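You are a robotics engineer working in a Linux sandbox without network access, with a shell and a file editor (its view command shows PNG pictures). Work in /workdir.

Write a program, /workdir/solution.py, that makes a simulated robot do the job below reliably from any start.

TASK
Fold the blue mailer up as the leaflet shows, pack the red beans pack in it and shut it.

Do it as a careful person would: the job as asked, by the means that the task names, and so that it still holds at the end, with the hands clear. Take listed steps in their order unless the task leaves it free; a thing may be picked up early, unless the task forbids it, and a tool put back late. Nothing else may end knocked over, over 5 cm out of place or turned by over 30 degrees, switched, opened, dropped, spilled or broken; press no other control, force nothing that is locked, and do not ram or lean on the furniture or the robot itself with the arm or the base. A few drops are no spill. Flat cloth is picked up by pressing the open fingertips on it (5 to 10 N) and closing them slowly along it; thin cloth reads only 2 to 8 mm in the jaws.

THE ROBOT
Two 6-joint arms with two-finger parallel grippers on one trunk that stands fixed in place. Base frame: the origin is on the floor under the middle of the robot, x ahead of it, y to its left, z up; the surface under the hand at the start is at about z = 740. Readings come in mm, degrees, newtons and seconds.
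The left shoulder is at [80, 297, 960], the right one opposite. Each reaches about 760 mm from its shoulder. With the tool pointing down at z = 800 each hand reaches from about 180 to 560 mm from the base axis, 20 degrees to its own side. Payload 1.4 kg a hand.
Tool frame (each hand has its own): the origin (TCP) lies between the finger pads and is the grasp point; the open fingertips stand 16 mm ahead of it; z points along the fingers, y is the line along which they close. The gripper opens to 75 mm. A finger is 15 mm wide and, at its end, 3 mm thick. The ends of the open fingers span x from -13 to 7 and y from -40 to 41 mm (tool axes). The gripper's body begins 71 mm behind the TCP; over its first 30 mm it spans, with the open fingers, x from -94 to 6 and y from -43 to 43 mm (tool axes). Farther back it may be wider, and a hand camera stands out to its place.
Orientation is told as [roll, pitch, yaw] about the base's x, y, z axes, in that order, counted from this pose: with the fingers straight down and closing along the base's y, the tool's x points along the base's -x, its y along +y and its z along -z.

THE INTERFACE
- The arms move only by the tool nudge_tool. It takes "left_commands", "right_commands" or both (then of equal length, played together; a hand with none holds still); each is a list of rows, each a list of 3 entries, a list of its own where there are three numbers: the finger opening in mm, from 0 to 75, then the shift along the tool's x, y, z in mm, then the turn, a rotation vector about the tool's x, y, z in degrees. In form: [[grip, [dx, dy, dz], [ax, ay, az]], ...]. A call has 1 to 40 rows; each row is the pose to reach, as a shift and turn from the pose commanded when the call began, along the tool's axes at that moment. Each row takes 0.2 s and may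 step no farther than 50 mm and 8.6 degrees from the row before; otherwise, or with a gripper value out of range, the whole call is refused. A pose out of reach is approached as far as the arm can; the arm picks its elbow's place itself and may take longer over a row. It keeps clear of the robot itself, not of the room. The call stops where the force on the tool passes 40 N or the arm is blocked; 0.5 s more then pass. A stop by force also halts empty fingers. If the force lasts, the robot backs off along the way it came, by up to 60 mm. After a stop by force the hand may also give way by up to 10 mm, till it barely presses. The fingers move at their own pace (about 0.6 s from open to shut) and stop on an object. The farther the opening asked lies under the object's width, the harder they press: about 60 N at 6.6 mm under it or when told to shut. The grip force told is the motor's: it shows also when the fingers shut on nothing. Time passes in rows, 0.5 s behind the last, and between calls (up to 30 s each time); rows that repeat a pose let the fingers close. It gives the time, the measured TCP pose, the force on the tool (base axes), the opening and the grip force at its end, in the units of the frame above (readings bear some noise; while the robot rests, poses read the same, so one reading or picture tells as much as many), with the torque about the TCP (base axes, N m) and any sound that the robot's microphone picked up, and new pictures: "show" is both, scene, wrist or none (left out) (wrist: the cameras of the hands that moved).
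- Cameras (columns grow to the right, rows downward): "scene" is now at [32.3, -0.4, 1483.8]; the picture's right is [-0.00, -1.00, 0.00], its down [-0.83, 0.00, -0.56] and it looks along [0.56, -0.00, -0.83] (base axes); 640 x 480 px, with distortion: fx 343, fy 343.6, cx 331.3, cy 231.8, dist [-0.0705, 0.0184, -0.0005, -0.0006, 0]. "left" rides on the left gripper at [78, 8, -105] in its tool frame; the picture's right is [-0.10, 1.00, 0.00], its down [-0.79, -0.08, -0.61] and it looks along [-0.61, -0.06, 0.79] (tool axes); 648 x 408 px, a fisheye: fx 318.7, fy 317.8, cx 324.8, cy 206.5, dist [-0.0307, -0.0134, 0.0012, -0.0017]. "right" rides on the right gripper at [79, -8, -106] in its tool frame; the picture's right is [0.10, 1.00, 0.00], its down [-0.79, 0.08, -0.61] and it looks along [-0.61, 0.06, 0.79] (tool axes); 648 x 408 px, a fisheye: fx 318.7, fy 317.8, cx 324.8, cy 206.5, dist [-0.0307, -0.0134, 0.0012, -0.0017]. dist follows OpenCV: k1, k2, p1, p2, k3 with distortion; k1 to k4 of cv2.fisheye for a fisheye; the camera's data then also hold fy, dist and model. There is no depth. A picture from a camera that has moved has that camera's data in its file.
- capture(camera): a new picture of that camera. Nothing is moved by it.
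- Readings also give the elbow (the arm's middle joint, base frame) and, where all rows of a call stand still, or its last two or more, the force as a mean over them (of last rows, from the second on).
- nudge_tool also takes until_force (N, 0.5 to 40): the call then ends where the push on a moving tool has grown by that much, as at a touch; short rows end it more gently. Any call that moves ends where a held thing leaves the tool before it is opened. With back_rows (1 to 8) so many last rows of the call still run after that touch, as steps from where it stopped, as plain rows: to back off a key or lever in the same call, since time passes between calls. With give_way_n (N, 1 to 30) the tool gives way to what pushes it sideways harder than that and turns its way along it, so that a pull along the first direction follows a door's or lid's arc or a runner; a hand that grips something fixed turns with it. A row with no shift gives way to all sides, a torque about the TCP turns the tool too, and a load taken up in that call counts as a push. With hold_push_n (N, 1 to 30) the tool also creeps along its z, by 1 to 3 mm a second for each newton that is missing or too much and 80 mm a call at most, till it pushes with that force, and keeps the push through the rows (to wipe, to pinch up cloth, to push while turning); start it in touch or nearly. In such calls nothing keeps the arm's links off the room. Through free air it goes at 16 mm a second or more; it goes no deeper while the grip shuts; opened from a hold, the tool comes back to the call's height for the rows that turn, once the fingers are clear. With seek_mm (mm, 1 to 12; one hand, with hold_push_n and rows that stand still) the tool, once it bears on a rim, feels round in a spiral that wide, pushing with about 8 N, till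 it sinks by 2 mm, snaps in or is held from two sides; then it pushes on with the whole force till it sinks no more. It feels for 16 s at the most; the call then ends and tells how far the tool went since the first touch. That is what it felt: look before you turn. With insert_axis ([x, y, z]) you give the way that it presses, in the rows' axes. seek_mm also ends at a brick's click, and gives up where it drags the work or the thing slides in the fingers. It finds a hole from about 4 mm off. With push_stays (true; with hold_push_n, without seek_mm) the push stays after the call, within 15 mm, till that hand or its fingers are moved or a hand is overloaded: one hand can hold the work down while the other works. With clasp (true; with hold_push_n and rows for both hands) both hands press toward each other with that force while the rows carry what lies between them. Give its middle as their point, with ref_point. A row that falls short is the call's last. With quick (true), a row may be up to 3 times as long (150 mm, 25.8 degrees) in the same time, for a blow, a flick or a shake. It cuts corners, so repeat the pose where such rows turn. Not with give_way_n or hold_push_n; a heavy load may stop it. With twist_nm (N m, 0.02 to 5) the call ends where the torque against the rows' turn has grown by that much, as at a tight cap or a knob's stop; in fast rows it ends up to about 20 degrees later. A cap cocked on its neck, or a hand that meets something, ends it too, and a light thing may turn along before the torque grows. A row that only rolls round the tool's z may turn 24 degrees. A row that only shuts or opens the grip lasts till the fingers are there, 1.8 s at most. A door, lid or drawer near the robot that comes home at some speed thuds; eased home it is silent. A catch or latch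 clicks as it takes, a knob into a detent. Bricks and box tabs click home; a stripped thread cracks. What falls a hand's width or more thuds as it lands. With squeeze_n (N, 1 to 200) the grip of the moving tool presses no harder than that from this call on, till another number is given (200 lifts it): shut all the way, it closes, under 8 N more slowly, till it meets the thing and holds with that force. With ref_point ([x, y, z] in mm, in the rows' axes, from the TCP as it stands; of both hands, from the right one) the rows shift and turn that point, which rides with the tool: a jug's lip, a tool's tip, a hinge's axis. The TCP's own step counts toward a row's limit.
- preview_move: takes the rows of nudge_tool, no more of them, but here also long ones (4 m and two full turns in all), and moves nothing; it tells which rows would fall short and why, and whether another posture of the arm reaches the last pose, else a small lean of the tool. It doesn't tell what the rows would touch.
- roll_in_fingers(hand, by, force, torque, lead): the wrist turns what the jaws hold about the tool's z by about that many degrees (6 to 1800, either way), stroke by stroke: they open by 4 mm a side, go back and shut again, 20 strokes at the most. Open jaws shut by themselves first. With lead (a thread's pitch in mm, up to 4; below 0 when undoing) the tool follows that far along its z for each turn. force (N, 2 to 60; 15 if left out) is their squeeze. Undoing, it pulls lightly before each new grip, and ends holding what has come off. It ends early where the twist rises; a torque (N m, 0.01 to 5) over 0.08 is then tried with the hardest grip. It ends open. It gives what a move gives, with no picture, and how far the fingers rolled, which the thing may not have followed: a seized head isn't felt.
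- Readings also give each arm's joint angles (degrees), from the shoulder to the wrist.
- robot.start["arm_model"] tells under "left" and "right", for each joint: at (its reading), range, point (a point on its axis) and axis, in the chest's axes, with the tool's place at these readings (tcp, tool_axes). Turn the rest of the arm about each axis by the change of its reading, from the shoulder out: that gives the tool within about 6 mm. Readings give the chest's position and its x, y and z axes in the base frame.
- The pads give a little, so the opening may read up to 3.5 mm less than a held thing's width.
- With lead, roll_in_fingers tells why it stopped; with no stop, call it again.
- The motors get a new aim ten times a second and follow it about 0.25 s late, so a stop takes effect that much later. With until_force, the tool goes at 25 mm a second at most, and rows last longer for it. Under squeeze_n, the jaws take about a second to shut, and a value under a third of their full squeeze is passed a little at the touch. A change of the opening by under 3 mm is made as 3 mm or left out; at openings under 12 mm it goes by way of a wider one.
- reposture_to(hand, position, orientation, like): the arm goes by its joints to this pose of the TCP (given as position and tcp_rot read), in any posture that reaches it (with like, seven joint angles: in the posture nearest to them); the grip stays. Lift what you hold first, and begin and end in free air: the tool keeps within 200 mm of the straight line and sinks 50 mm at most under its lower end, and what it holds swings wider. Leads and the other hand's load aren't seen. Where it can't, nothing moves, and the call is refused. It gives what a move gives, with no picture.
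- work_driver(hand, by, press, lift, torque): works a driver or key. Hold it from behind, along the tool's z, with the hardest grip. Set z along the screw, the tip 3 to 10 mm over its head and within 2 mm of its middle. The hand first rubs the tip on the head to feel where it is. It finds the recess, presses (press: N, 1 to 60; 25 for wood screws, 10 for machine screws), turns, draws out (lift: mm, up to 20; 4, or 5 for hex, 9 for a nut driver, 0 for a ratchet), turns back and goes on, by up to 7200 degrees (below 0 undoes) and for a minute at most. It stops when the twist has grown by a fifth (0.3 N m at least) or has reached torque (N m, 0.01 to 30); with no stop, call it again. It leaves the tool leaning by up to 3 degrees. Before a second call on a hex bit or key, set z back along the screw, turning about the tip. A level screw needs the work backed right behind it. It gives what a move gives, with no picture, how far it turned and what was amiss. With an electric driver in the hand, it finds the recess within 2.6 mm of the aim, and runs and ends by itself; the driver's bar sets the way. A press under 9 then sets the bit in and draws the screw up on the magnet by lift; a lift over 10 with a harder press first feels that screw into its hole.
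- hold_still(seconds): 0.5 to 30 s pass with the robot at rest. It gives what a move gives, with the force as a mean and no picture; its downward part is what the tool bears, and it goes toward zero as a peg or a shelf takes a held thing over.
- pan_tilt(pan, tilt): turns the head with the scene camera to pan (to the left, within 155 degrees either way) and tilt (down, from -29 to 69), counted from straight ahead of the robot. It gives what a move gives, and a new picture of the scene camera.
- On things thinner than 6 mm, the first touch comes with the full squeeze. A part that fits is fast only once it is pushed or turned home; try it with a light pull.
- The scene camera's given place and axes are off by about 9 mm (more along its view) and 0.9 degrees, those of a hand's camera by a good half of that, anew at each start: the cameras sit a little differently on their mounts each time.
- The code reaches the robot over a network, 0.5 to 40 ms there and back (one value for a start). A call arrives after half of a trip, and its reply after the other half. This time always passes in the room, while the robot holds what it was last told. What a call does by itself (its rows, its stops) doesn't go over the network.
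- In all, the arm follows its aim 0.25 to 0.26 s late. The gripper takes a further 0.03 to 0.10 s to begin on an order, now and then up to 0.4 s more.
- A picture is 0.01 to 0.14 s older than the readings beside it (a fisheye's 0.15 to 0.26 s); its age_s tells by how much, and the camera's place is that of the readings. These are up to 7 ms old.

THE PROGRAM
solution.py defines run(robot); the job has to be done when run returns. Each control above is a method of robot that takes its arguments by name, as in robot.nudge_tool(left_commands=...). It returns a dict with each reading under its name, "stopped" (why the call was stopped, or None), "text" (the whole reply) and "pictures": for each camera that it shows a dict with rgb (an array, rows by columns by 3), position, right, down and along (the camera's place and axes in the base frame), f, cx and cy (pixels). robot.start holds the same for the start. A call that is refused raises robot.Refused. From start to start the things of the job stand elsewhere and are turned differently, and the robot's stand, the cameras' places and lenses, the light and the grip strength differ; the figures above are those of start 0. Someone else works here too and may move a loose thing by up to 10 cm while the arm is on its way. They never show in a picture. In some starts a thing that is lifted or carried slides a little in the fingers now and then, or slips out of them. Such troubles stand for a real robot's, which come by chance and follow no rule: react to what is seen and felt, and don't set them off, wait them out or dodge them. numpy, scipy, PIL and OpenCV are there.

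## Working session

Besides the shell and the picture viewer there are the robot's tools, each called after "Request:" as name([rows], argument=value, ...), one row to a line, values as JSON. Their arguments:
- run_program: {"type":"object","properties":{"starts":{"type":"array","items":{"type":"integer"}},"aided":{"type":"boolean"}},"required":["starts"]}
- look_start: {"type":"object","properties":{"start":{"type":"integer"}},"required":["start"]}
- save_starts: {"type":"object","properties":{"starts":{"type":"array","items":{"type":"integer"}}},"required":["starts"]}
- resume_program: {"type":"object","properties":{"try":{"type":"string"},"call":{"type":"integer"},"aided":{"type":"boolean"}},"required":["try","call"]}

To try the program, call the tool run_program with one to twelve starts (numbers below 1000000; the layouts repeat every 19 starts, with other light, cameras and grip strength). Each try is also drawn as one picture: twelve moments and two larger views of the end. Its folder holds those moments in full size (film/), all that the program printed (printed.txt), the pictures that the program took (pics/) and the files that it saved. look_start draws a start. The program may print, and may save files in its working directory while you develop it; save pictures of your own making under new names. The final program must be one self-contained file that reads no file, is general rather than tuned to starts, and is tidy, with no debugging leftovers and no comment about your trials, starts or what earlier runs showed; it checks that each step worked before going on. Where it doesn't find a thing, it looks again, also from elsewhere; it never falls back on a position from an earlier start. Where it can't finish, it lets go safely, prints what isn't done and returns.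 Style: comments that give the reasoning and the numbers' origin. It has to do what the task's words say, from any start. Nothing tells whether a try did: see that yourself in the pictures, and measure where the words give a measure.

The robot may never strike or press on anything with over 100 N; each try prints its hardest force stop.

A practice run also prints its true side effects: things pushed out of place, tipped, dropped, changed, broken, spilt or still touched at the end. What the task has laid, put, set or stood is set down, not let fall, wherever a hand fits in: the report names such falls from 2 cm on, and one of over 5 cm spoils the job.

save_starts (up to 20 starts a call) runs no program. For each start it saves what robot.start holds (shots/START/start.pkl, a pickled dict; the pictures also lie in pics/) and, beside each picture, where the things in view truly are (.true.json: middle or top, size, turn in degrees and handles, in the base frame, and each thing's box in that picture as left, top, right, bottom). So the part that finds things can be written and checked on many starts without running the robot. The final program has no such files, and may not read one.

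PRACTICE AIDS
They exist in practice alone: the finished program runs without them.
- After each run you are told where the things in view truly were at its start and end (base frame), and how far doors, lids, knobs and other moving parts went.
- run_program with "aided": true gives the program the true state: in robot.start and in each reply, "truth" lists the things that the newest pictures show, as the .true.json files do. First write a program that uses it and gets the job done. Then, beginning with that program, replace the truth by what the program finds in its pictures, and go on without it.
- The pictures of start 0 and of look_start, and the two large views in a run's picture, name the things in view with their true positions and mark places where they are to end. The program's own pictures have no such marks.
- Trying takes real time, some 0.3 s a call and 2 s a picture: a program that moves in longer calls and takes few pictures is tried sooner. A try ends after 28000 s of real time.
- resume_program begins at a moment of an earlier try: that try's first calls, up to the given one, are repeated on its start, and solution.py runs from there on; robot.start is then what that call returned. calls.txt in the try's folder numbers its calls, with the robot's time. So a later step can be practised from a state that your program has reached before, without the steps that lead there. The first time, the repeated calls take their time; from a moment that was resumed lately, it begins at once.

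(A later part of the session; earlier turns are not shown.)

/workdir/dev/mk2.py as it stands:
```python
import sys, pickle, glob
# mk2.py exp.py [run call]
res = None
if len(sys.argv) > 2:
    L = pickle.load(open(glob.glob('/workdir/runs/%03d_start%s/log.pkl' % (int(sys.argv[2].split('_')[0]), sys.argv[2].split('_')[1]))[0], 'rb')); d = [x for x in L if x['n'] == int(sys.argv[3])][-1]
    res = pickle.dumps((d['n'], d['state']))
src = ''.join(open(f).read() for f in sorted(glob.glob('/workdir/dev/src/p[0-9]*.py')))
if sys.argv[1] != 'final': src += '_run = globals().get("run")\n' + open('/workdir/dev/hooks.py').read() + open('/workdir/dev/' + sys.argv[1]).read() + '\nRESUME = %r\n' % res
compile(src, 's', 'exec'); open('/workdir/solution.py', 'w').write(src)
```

```bash
cd /workdir/dev; ls; wc -l src/*.py x2.py mk2.py
```

```text
aid.py
all0.png
all1.png
avg.npy
base0.py
bot.py
bot2.py
bot3.py
box.py
cal18.pkl
capfit.py
caps.pkl
caps.py
dry.py
dry2.py
e1.py
e10.py
e11.py
e12.py
e13.py
e14.py
e15.py
e16.py
e17.py
e18.py
e19.py
e2.py
e20.py
e21.py
e22.py
e23.py
e24.py
e25.py
e26.py
e27.py
e28.py
e3.py
e4.py
e5.py
e6.py
e7.py
e8.py
e9.py
g.pkl
geo.py
handpic.py
hooks.py
kin.py
lay.py
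leaf.png
lg.py
mk.py
mk.sh
mk2.py
new.py
ops.py
ops2.py
ops3.py
ops4.py
ops4_ok.py
opt.py
over.py
p.sh
plan.py
poses.py
src
t.py
touch.py
tr.sh
util.py
v.png
vis.py
x1.py
x2.py
x3.py
  216 src/p1_geometry.py
  280 src/p2_vision.py
   46 src/p3_pack.py
  162 src/p4_arms.py
  256 src/p5_job.py
  183 src/p6_walls.py
  161 src/p7_sides.py
   91 src/p8_lid.py
   30 x2.py
    9 mk2.py
 1434 total
```

```bash
cd /workdir/dev; cat src/p1_geometry.py src/p2_vision.py
```

```text
"""Fold the blue mailer up from its flat blank, put the red pack in it and shut it.

Lengths are in mm, angles in degrees and forces in N. A pose is a 4 x 4 matrix. The mailer's frame has its origin on
the table under the middle of the floor, x toward the lid and z up. A hand's "own" coordinates are those of that frame
with y counted toward the hand's side, so that one description of a move serves either hand.
"""
import re

import cv2
import numpy as np
from scipy.ndimage import map_coordinates
from scipy.optimize import least_squares
from scipy.spatial.transform import Rotation


class Trouble(Exception):
    """A step didn't go as planned."""


# ------------------------------------------------------------------------------------------------------------ geometry

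EYE = np.eye(4)
DOWN = np.diag([-1., 1., -1.])  # the tool's axes with the fingers straight down


def cs(a):
    return np.cos(np.radians(a)), np.sin(np.radians(a))


def rx(a):
    c, s = cs(a)
    return np.array([[1, 0, 0], [0, c, -s], [0, s, c]])


def ry(a):
    c, s = cs(a)
    return np.array([[c, 0, s], [0, 1, 0], [-s, 0, c]])


def rz(a):
    c, s = cs(a)
    return np.array([[c, -s, 0], [s, c, 0], [0, 0, 1]])


def T(R=EYE[:3, :3], p=(0, 0, 0)):
    M = EYE.copy()
    M[:3, :3], M[:3, 3] = R, p
    return M


def inv(M):
    return T(M[:3, :3].T, -M[:3, :3].T @ M[:3, 3])


def app(M, points):
    return np.asarray(points, float) @ M[:3, :3].T + M[:3, 3]


def unit(v):
    return v / (np.linalg.norm(v, axis=-1, keepdims=True) + 1e-9)


def exp6(v):
    """The pose with the shift v[:3] and the rotation vector v[3:]."""
    return T(Rotation.from_rotvec(v[3:], degrees=True).as_matrix(), v[:3])


def log6(M):
    return np.r_[M[:3, 3], Rotation.from_matrix(M[:3, :3]).as_rotvec(degrees=True)]


def gap(A, B):
    """Distance and angle between two poses."""
    v = log6(inv(A) @ B)
    return np.array([np.linalg.norm(v[:3]), np.linalg.norm(v[3:])])


def between(A, B, share):
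    return A @ exp6(share * log6(inv(A) @ B))


def lerp(x, xs, ys):
    return float(np.interp(x, xs, ys))


TABLE = 740.  # height of the table top


def lying(x, y, yaw):
    """The pose of a thing that lies on the table."""
    return T(rz(yaw), (x, y, TABLE))


def place_of(M):
    return np.array([M[0, 3], M[1, 3], np.degrees(np.arctan2(M[1, 0], M[0, 0]))])


# ---------------------------------------------------------------------------------------------------------- kinematics

HANDS = ('left', 'right')
OTHER = {'left': 'right', 'right': 'left'}
SIDE = {'left': 1., 'right': -1.}
# Link lengths and joint ranges, as the robot's arm model gives them.
SHOULDER = np.array([60., 300., 960.])
NECK, UPPER, FORE, CRANK, WRIST, HAND, OFFSET = 20., 264., 245., 60., 73.9, 166.4, 44.
LOWEST = np.array([-148., -88, 2, -88, 2, -118])
HIGHEST = np.array([173., 118, 175, 88, 178, 118])
TIP = np.array([.5, 0, 16.])  # the middle between the fingertips, in the tool's frame
PALM = np.array([6, 0, -64.])  # the edge of the gripper's body between the fingers


def links(hand, q):
    """The frames of the six joints and of the tool."""
    s = SIDE[hand]
    steps = [T(rz(-s * q[0]), SHOULDER * (1, s, 1)), T(ry(q[1]), (NECK, 0, 0)), T(ry(q[2]), (0, 0, UPPER)),
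             T(ry(q[3]), (-CRANK, 0, FORE)), T(rx(-s * (q[4] - 90)), (0, 0, WRIST)), T(rz(-s * q[5])),
             T(p=(OFFSET, 0, HAND))]
    for i in range(1, 7):
        steps[i] = steps[i - 1] @ steps[i]
    return steps


def fk(hand, q):
    return links(hand, q)[-1]


def ik(hand, tool):
    """The joint angles for a pose of the tool, with the elbow up; NaN where the arm is too short."""
    s = SIDE[hand]
    wrist = app(tool, (-OFFSET, 0, -HAND)) - SHOULDER * (1, s, 1)
    yaw = np.degrees(np.arctan2(wrist[1], wrist[0]))
    wrist, axes = rz(-yaw) @ wrist, rz(-yaw) @ tool[:3, :3]
    swing = s * np.degrees(np.arcsin(np.clip(axes[1, 2], -1, 1)))
    pitch = np.degrees(np.arctan2(axes[0, 2], axes[2, 2])) % 360
    u, v = wrist[0] - NECK - WRIST * cs(pitch)[1], wrist[2] - WRIST * cs(pitch)[0]
    fore = np.hypot(FORE, CRANK)
    cosine = (u * u + v * v - UPPER ** 2 - fore ** 2) / (2 * UPPER * fore)
    if abs(cosine) > 1:
        return np.full(6, np.nan)
    bend = np.arccos(cosine)
    q2 = np.degrees(np.arctan2(u, v) - np.arctan2(fore * np.sin(bend), UPPER + fore * cosine))
    q3 = np.degrees(bend + np.arctan2(CRANK, FORE))
    roll = (ry(pitch) @ rx(-s * swing)).T @ axes
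    return np.array([-s * yaw, q2, q3, pitch - q2 - q3, 90 + swing,
                     -s * np.degrees(np.arctan2(roll[1, 0], roll[0, 0]))])


def room(q):
    """Degrees left to the nearest joint limit."""
    return -99. if np.isnan(q).any() else min((q - LOWEST).min(), (HIGHEST - q).min())


def torques(hand, q, point, force):
    """The joint torques (N m) that make a force at a point of the tool."""
    frames, s = links(hand, q), SIDE[hand]
    p = app(frames[-1], point)
    return np.array([sign * np.cross(M[:3, axis], p - M[:3, 3]) @ force / 1000
                     for M, axis, sign in zip(frames, (2, 1, 1, 1, 0, 2), (-s, 1, 1, 1, -s, -s))])


def tool_pose(reading, hand):
    turn = Rotation.from_euler('xyz', reading[hand + '_tcp_rot'], degrees=True).as_matrix()
    return T(turn @ DOWN, reading[hand + '_position'])


# ---------------------------------------------------------------------------------------------------------- the mailer

CARD = 2.8  # thickness; the creases turn about the card's middle plane
MID = CARD / 2
# Creases of the blank, measured in pictures from above.
WALL_X, LID_X, TUCK_X = 54.1, 116.9, 221.
EAR_Y, WING_Y, OUTER_Y, TOP_Y, INNER_Y, END_Y = 94.8, 86.8, 98.2, 161.2, 168.1, 228.5


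def blank_panels():
    """name: (parent, side of the parent that it hangs on, place of the crease, outline in the flat blank)"""
    def whole(half):
        return half + [(x, -y) for x, y in half[::-1]]

    ear = [(57.5, EAR_Y), (114.2, EAR_Y), (112.9, 119.7), (98.7, 144.4), (61.3, 144.4)]
    panels = {
        'floor': (None, None, None, whole([(-WALL_X, OUTER_Y), (WALL_X, OUTER_Y)])),
        'front': ('floor', '-x', -WALL_X,
                  whole([(-WALL_X, EAR_Y), (-116.7, EAR_Y), (-116.7, 11), (-113, 9.5), (-108, 5)])),
        'back': ('floor', '+x', WALL_X, whole([(WALL_X, EAR_Y), (LID_X, EAR_Y)])),
        'lid': ('back', '+x', LID_X, whole([(LID_X, WING_Y), (TUCK_X, WING_Y)])),
        'tuck': ('lid', '+x', TUCK_X, whole([(TUCK_X, 82), (258, 81.8), (267.5, 78.7), (274.2, 71.7), (277.5, 62)]))}
    for hand, s in SIDE.items():
        for name, parent, y, outline in (
                ('front ear', 'front', EAR_Y, [(-x, y) for x, y in ear]),
                ('back ear', 'back', EAR_Y, ear),
                ('wing', 'lid', WING_Y, [(119.5, WING_Y), (123.7, 101.8), (130.9, 113.2), (141.7, 124.5),
                                         (163.5, 140.2), (195.5, 140.3), (214.6, WING_Y)]),
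                ('outer', 'floor', OUTER_Y, [(-55, OUTER_Y), (-55, TOP_Y), (55, TOP_Y), (55, OUTER_Y)]),
                ('top', hand + ' outer', TOP_Y, [(-52, TOP_Y), (-51, INNER_Y), (51, INNER_Y), (52, TOP_Y)]),
                ('inner', hand + ' top', INNER_Y, [(-51, INNER_Y), (-47.9, END_Y), (47.9, END_Y), (51, INNER_Y)])):
            panels[hand + ' ' + name] = (parent, '+y' if s > 0 else '-y', s * y, [(a, s * b) for a, b in outline])
    return panels


PANELS = blank_panels()


def panel_frames(fold):
    """For each panel the pose that takes it from the flat blank to its place at these crease angles."""
    frames = {}
    for name, (parent, side, where, _) in PANELS.items():
        if parent is None:
            frames[name] = EYE
            continue
        a = fold.get(name, 0.) * (1 if side[0] == '+' else -1)
        R, p = (ry(-a), np.array([where, 0, MID])) if side[1] == 'x' else (rx(a), np.array([0, where, MID]))
        frames[name] = frames[parent] @ T(R, p - R @ p)
    return frames


# -------------------------------------------------------------------------------------------------------------- vision

def inside(outline, points):
    """Which points lie in a polygon (even-odd rule)."""
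    a = np.array(outline, float)
    b = np.roll(a, -1, 0)
    x, y = points[:, :1], points[:, 1:2]
    crossing = a[:, 0] + (y - a[:, 1]) * (b[:, 0] - a[:, 0]) / (b[:, 1] - a[:, 1] + 1e-9)
    return (((a[:, 1] > y) != (b[:, 1] > y)) & (x < crossing)).sum(1) % 2 == 1


def edge_samples(spacing=5.):
    """Points along every panel's border in the flat blank: their panel, place and outward direction."""
    rows = []
    for i, (_, _, _, outline) in enumerate(PANELS.values()):
        corners = np.array(outline, float)
        for a, b in zip(corners, np.roll(corners, -1, 0)):
            out = unit(b - a)[::-1] * (1, -1)
            out *= -1 if inside(outline, ((a + b) / 2 + .3 * out)[None])[0] else 1
            count = int((np.linalg.norm(b - a) - 2) / spacing + .5)
            rows += [(i, *(a + (b - a) * (k + .5) / count), MID, *out, 0) for k in range(count)]
    rows = np.array(rows)
    return rows[:, 0].astype(int), rows[:, 1:4], rows[:, 4:]


EDGE_PANEL, EDGE_POINT, EDGE_OUT = edge_samples()


def card_hit(frames, origin, directions):
    """How far rays go till they meet a face of the card (inf where they pass it by)."""
    nearest = np.full(len(directions), np.inf)
    for M, (_, _, _, outline) in zip(frames, PANELS.values()):
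        o, d = app(inv(M), origin), directions @ M[:3, :3]
        for z in (0, CARD):
            t = (z - o[2]) / (d[:, 2] + 1e-9)
            nearest = np.where((t > 0) & inside(outline, o + t[:, None] * d), np.minimum(nearest, t), nearest)
    return nearest


class Shot:
    """A picture, with its lens, its camera's place as told and the colour images that the searches run on."""

    def __init__(self, camera, picture, reading):
        self.camera = camera
        self.focal, self.centre = np.array([picture['f'], picture['fy']]), np.array([picture['cx'], picture['cy']])
        self.dist, self.fisheye = np.array(picture['dist'], float), picture['model'] == 'fisheye'
        u, _, v = np.linalg.svd(np.c_[picture['right'], picture['down'], picture['along']])
        self.told = T(u @ v, picture['position'])
        if camera in HANDS:
            tool = tool_pose(reading, camera)
            self.joints, self.mount = ik(camera, tool), inv(tool) @ self.told
            self.opening = reading[camera + '_opening']
        self.rgb = cv2.GaussianBlur(picture['rgb'].astype(np.float32), (0, 0), .7)
        self.red, _, blue = cv2.split(self.rgb)
        self.cool = blue - self.red  # high on the card, low on wood
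        self.blueness = self.cool / (blue + self.red + 25)  # the same, whatever the light

    def project(self, points):
        """Pixels of points that are given in the camera's frame."""
        k, xy = self.dist, points[..., :2]
        if self.fisheye:
            r = np.linalg.norm(xy, axis=-1, keepdims=True) + 1e-9
            t = np.arctan2(r, points[..., 2:])
            t2 = np.minimum(t * t, 2.2)
            xy = xy * t / r * (1 + t2 * (k[0] + t2 * (k[1] + t2 * (k[2] + t2 * k[3]))))
        else:
            xy = xy / np.maximum(points[..., 2:], 1.)
            r2 = np.minimum((xy * xy).sum(-1, keepdims=True), 3.)
            skew = k[[3, 2]]
            xy = xy * (1 + r2 * (k[0] + r2 * (k[1] + r2 * k[4])) + 2 * (xy @ skew)[..., None]) + r2 * skew
        return self.centre + self.focal * xy

    @staticmethod
    def read(image, pixels):
        return map_coordinates(image, [pixels[..., 1], pixels[..., 0]], order=1, cval=0.)

    def from_above(self, image, camera, height, xs, ys):
        """An image resampled on a level grid in the base frame."""
        x, y = np.meshgrid(xs, ys, indexing='ij')
        pixels = self.project(app(inv(camera), np.stack([x, y, 0 * x + height], -1))).astype(np.float32)
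        return cv2.remap(image.astype(np.float32), pixels[..., 0], pixels[..., 1], cv2.INTER_LINEAR)

    def find_outline(self, pixels, normals, reach):
        """Search along the normals for steps from the card to something light. Gives the offsets and which hold."""
        steps = np.arange(-reach - 3, reach + 3.1, .5)
        line = pixels[:, None] + steps[:, None] * normals[:, None]
        blueness, cool, red = (self.read(image, line) for image in (self.blueness, self.cool, self.red))
        # The black fingers aren't blue either, but they are as dark in red as the card is.
        fits = (blueness[:, :-12] > .15) & (blueness[:, 12:] < .07) & (red[:, 12:] > np.maximum(red[:, :-12] + 35, 80))
        drop = (cool[:, 4:-8] - cool[:, 8:-4]) * fits
        return peaks(drop, cool[:, 5:-7] - cool[:, 7:-5], steps[6:-6], 10)


def peaks(strength, sharp, steps, least):
    """For each row the offset of its strongest (and of equal ones the nearest) peak, and whether it is strong."""
    best = np.argmax(strength * (1 - .3 * abs(steps) / steps[-1]), 1)
    near = np.clip(best[:, None] + np.arange(-4, 5), 0, len(steps) - 1)
    weight = np.maximum(np.take_along_axis(sharp, near, 1), 0) ** 2 + 1e-9
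    return (weight * steps[near]).sum(1) / weight.sum(1), strength[np.arange(len(best)), best] > least


def outline_points(shot, camera, fold):
    """The edge samples on the mailer's outline as a camera (pose in the mailer's frame) sees it: their panels,
    places in the flat blank, pixels and outward normals in the picture."""
    frames = np.array(list(panel_frames(fold).values()))
    M, eye = frames[EDGE_PANEL], camera[:3, 3]
    out, face = np.einsum('nij,nj->ni', M[:, :3, :3], EDGE_OUT), M[:, :3, 2]
    middle = np.einsum('nij,nj->ni', M[:, :3, :3], EDGE_POINT) + M[:, :3, 3]
    sight, along = unit(eye - middle), np.cross(out, face)
    # The blue ends at the near face's edge; where the dark cut shows too, it ends about in the middle of that.
    lift = np.sign((sight * face).sum(1)) * np.where((sight * out).sum(1) > 0, 0, MID)
    points = middle + lift[:, None] * face
    away = unit(np.cross(sight, along))
    away *= np.sign((away * out).sum(1))[:, None]
    span = np.linalg.norm(eye - middle, axis=1)[:, None] / shot.focal[0]  # mm for a pixel
    keep = abs((sight * along).sum(1)) < .95
    for beside in (2.5 + span, 2.5 + 3.5 * span):
        keep[keep] = np.isinf(card_hit(frames, eye, unit(points + beside * away - eye)[keep]))
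    pixels, ahead, outside = (shot.project(app(inv(camera), points[keep] + d)) for d in (0, along[keep], away[keep]))
    normals = unit(ahead - pixels)[:, ::-1] * (1, -1)
    normals *= np.sign(((outside - pixels) * normals).sum(1))[:, None]
    return EDGE_PANEL[keep], EDGE_POINT[keep] + lift[keep, None] * (0, 0, 1), pixels, normals


def robust_step(misfit, size, scale, prior):
    """One reweighted Gauss-Newton step from zero for misfit(x), whose outliers beyond scale count little."""
    e = misfit(np.zeros(size))
    J = np.stack([(misfit(.01 * d) - e) / .01 for d in np.eye(size)], 1)
    weight = 1 / (1 + (e / scale) ** 2)
    information = J.T @ (J * weight[:, None])
    return -np.linalg.solve(information + prior, J.T @ (weight * e)), information, e


def aim_camera(shot, camera, span):
    """Turn a camera (pose in the flat blank's frame) by up to span degrees till the outline lies on the picture's."""
    card = cv2.GaussianBlur((shot.blueness > .2).astype(np.float32), (0, 0), 3)
    table = cv2.GaussianBlur(((shot.blueness < .05) & (shot.red > 80)).astype(np.float32), (0, 0), 3)
    turns = np.arange(-span, span + .1)
    grid = np.stack(np.meshgrid(turns, turns), -1).reshape(-1, 2)
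    shifts = np.radians(grid[:, None]) * shot.focal
    _, points, _, normals = outline_points(shot, camera, {})
    found = []
    for roll in turns[::2]:
        rolled = camera @ T(rz(roll))
        pixels = shot.project(app(inv(rolled), points[::2])) + shifts
        score = (shot.read(card, pixels - 6 * normals[::2]) * shot.read(table, pixels + 6 * normals[::2])).sum(1)
        u, v = grid[score.argmax()]
        found.append((score.max(), rolled @ exp6(np.array([0, 0, 0, v, -u, 0]))))
    return max(found, key=lambda f: f[0])[1]


def locate_camera(shot, camera, reaches):
    """Fit a camera's pose in the flat blank's frame to the outline. Gives it with its covariance, or None."""
    for reach in reaches:
        _, points, pixels, normals = outline_points(shot, camera, {})
        offsets, found = shot.find_outline(pixels, normals, reach)
        if found.sum() < 40:
            return None
        points, pixels, normals, offsets = points[found], pixels[found], normals[found], offsets[found]
        for _ in range(4):
            step, information, e = robust_step(
                lambda x: ((shot.project(app(inv(camera @ exp6(x)), points)) - pixels) * normals).sum(1) - offsets,
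                6, reach / 4, 1e-3 * np.eye(6))
            camera = camera @ exp6(step)
    if (abs(e) < 1).sum() < max(40, .7 * len(e)):
        return None
    # Neighbouring samples share their errors, so each counts as a whole pixel uncertain.
    return camera, np.linalg.inv(information + 1e-3 * np.eye(6))


def match_shape(evidence, outlines, turns, cell):
    """The place (row, column, turn) where a flat shape covers the most evidence, and the share that it covers."""
    half = int(max(np.hypot(*np.transpose(o)).max() for o in outlines) / cell) + 2
    padded = cv2.copyMakeBorder(evidence, half, half, half, half, cv2.BORDER_CONSTANT, value=0)
    best = (-np.inf, None)
    for turn in turns:
        shape = np.zeros((2 * half + 1, 2 * half + 1), np.float32)
        for outline in outlines:
            corners = (np.array(outline) @ rz(turn)[:2, :2].T / cell + half)[:, ::-1]
            cv2.fillPoly(shape, [np.round(corners * 8).astype(np.int32)], 1., shift=3)
        _, score, _, (column, row) = cv2.minMaxLoc(cv2.matchTemplate(padded, shape / shape.sum(), cv2.TM_CCORR))
        best = max(best, (score, (row, column, turn)))
    return best[1], best[0]


def find_blank(shot, camera):
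    """The flat blank's rough pose from one picture, or None."""
    cell = 5.
    xs, ys = np.arange(50, 850, cell), np.arange(-400, 700, cell)
    # Blue speaks for the blank and light things against it; the black hands may hide it, so they count for nothing.
    evidence = np.where(shot.blueness > .2, 1., np.where(shot.red > 90, -1., 0.))
    (row, column, turn), share = match_shape(shot.from_above(evidence, camera, TABLE + CARD, xs, ys),
                                             [p[3] for p in PANELS.values()], range(-180, 180, 3), cell)
    return lying(xs[row], ys[column], turn) if share > .45 else None


FINGER_END = np.array([5.5, 2, 15.5])  # the corner of a fingertip that stands out in its camera's picture


def find_fingertips(shot):
    """Where the two open fingers end in their hand's picture: the points in the tool's frame and their pixels."""
    found = []
    for side in (1, -1):
        point = (FINGER_END + (0, shot.opening / 2, 0)) * (1, side, 1)
        corner = np.round(shot.project(app(inv(shot.mount), point))) - 40
        steps = np.arange(0, 80, .25)
        light = shot.read(shot.rgb.max(2), corner + np.stack(np.meshgrid(steps, steps), -1))
        black = np.percentile(light[-20:], 5)
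        level = black + 25
        for _ in range(2):  # the second time halfway between the finger and what lies behind its end
            _, labels = cv2.connectedComponents((light < level).astype(np.uint8))
            finger = labels == np.bincount(labels[-1], minlength=2)[1:].argmax() + 1
            rows, columns = np.nonzero(finger)
            if len(rows) == 0 or rows[0] < 20:
                break
            column = columns[rows < rows[0] + 12].mean()
            level = (black + np.median(light[rows[0] - 20:rows[0] - 10, int(column)])) / 2
        else:
            if level > black + 22 and 12 < finger[rows[0] + 20].sum() < 48:  # clear against it, and as slim as it is
                found.append((point, corner + np.array([column, rows[0]]) / 4))
    return found


class Calibration:
    """The joints' zero errors and the cameras' mounting errors, fitted to all sightings of the flat blank."""

    # Expected sizes of the errors, from the robot's description.
    JOINT_ERROR = np.array([1.5, 1.5, 1.5, 2.5, 2.5, 2.5])
    MOUNT_ERROR = {'left': np.repeat([3., .35], 3), 'right': np.repeat([3., .35], 3), 'scene': np.repeat([6., .6], 3)}
    SCATTER = np.repeat([.7, .15], 3)  # what zero errors don't explain of a hand's pose: play and sag

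    def __init__(self):
        self.joints = {hand: np.zeros(6) for hand in HANDS}
        self.mounts = {camera: np.zeros(6) for camera in self.MOUNT_ERROR}
        self.places = []  # the blank's x, y and yaw, each time that it lay elsewhere
        self.sightings, self.fingertips = [], []

    def camera(self, shot):
        """Where a picture's camera truly was, in the base frame."""
        name = shot.camera
        mount = fk(name, shot.joints + self.joints[name]) @ shot.mount if name in HANDS else shot.told
        return mount @ exp6(self.mounts[name])

    def blank(self):
        return lying(*self.places[-1])

    def add(self, shot):
        """Take in a picture of the blank at its latest place. Tells whether the outline was found in it."""
        camera = inv(self.blank()) @ self.camera(shot)
        known = sum(s[0].camera == shot.camera for s in self.sightings) >= 3
        if shot.camera in HANDS:
            self.fingertips += [(shot, *tip) for tip in find_fingertips(shot)]
            found = locate_camera(shot, aim_camera(shot, camera, 3 if known else 8), (20, 10, 5, 3, 2))
        else:
            found = locate_camera(shot, camera, (8, 4, 2, 2))
        if found is None:
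            return False
        camera, covariance = found
        covariance = covariance + np.diag(self.SCATTER ** 2) * (shot.camera in HANDS)
        self.sightings.append((shot, len(self.places) - 1, inv(camera), np.linalg.cholesky(np.linalg.inv(covariance)).T))
        self.solve()
        return True

    def solve(self):
        parts = [*self.joints.values(), *self.mounts.values(), *self.places]
        sizes = np.concatenate([self.JOINT_ERROR] * 2 + list(self.MOUNT_ERROR.values()))
        start = np.concatenate(parts)

        def misfit(x):
            for part, values in zip(parts, np.split(x, np.cumsum([len(p) for p in parts]))):
                part[:] = values
            seen = [weights @ log6(back @ inv(lying(*self.places[i])) @ self.camera(shot))
                    for shot, i, back, weights in self.sightings]
            seen += [shot.project(app(inv(shot.mount @ exp6(self.mounts[shot.camera])), point)) - pixel
                     for shot, point, pixel in self.fingertips]
            return np.concatenate(seen + [x[:len(sizes)] / sizes, (x - start)[len(sizes):] / 100])

        misfit(least_squares(misfit, start, loss='soft_l1', f_scale=2., max_nfev=12).x)
```

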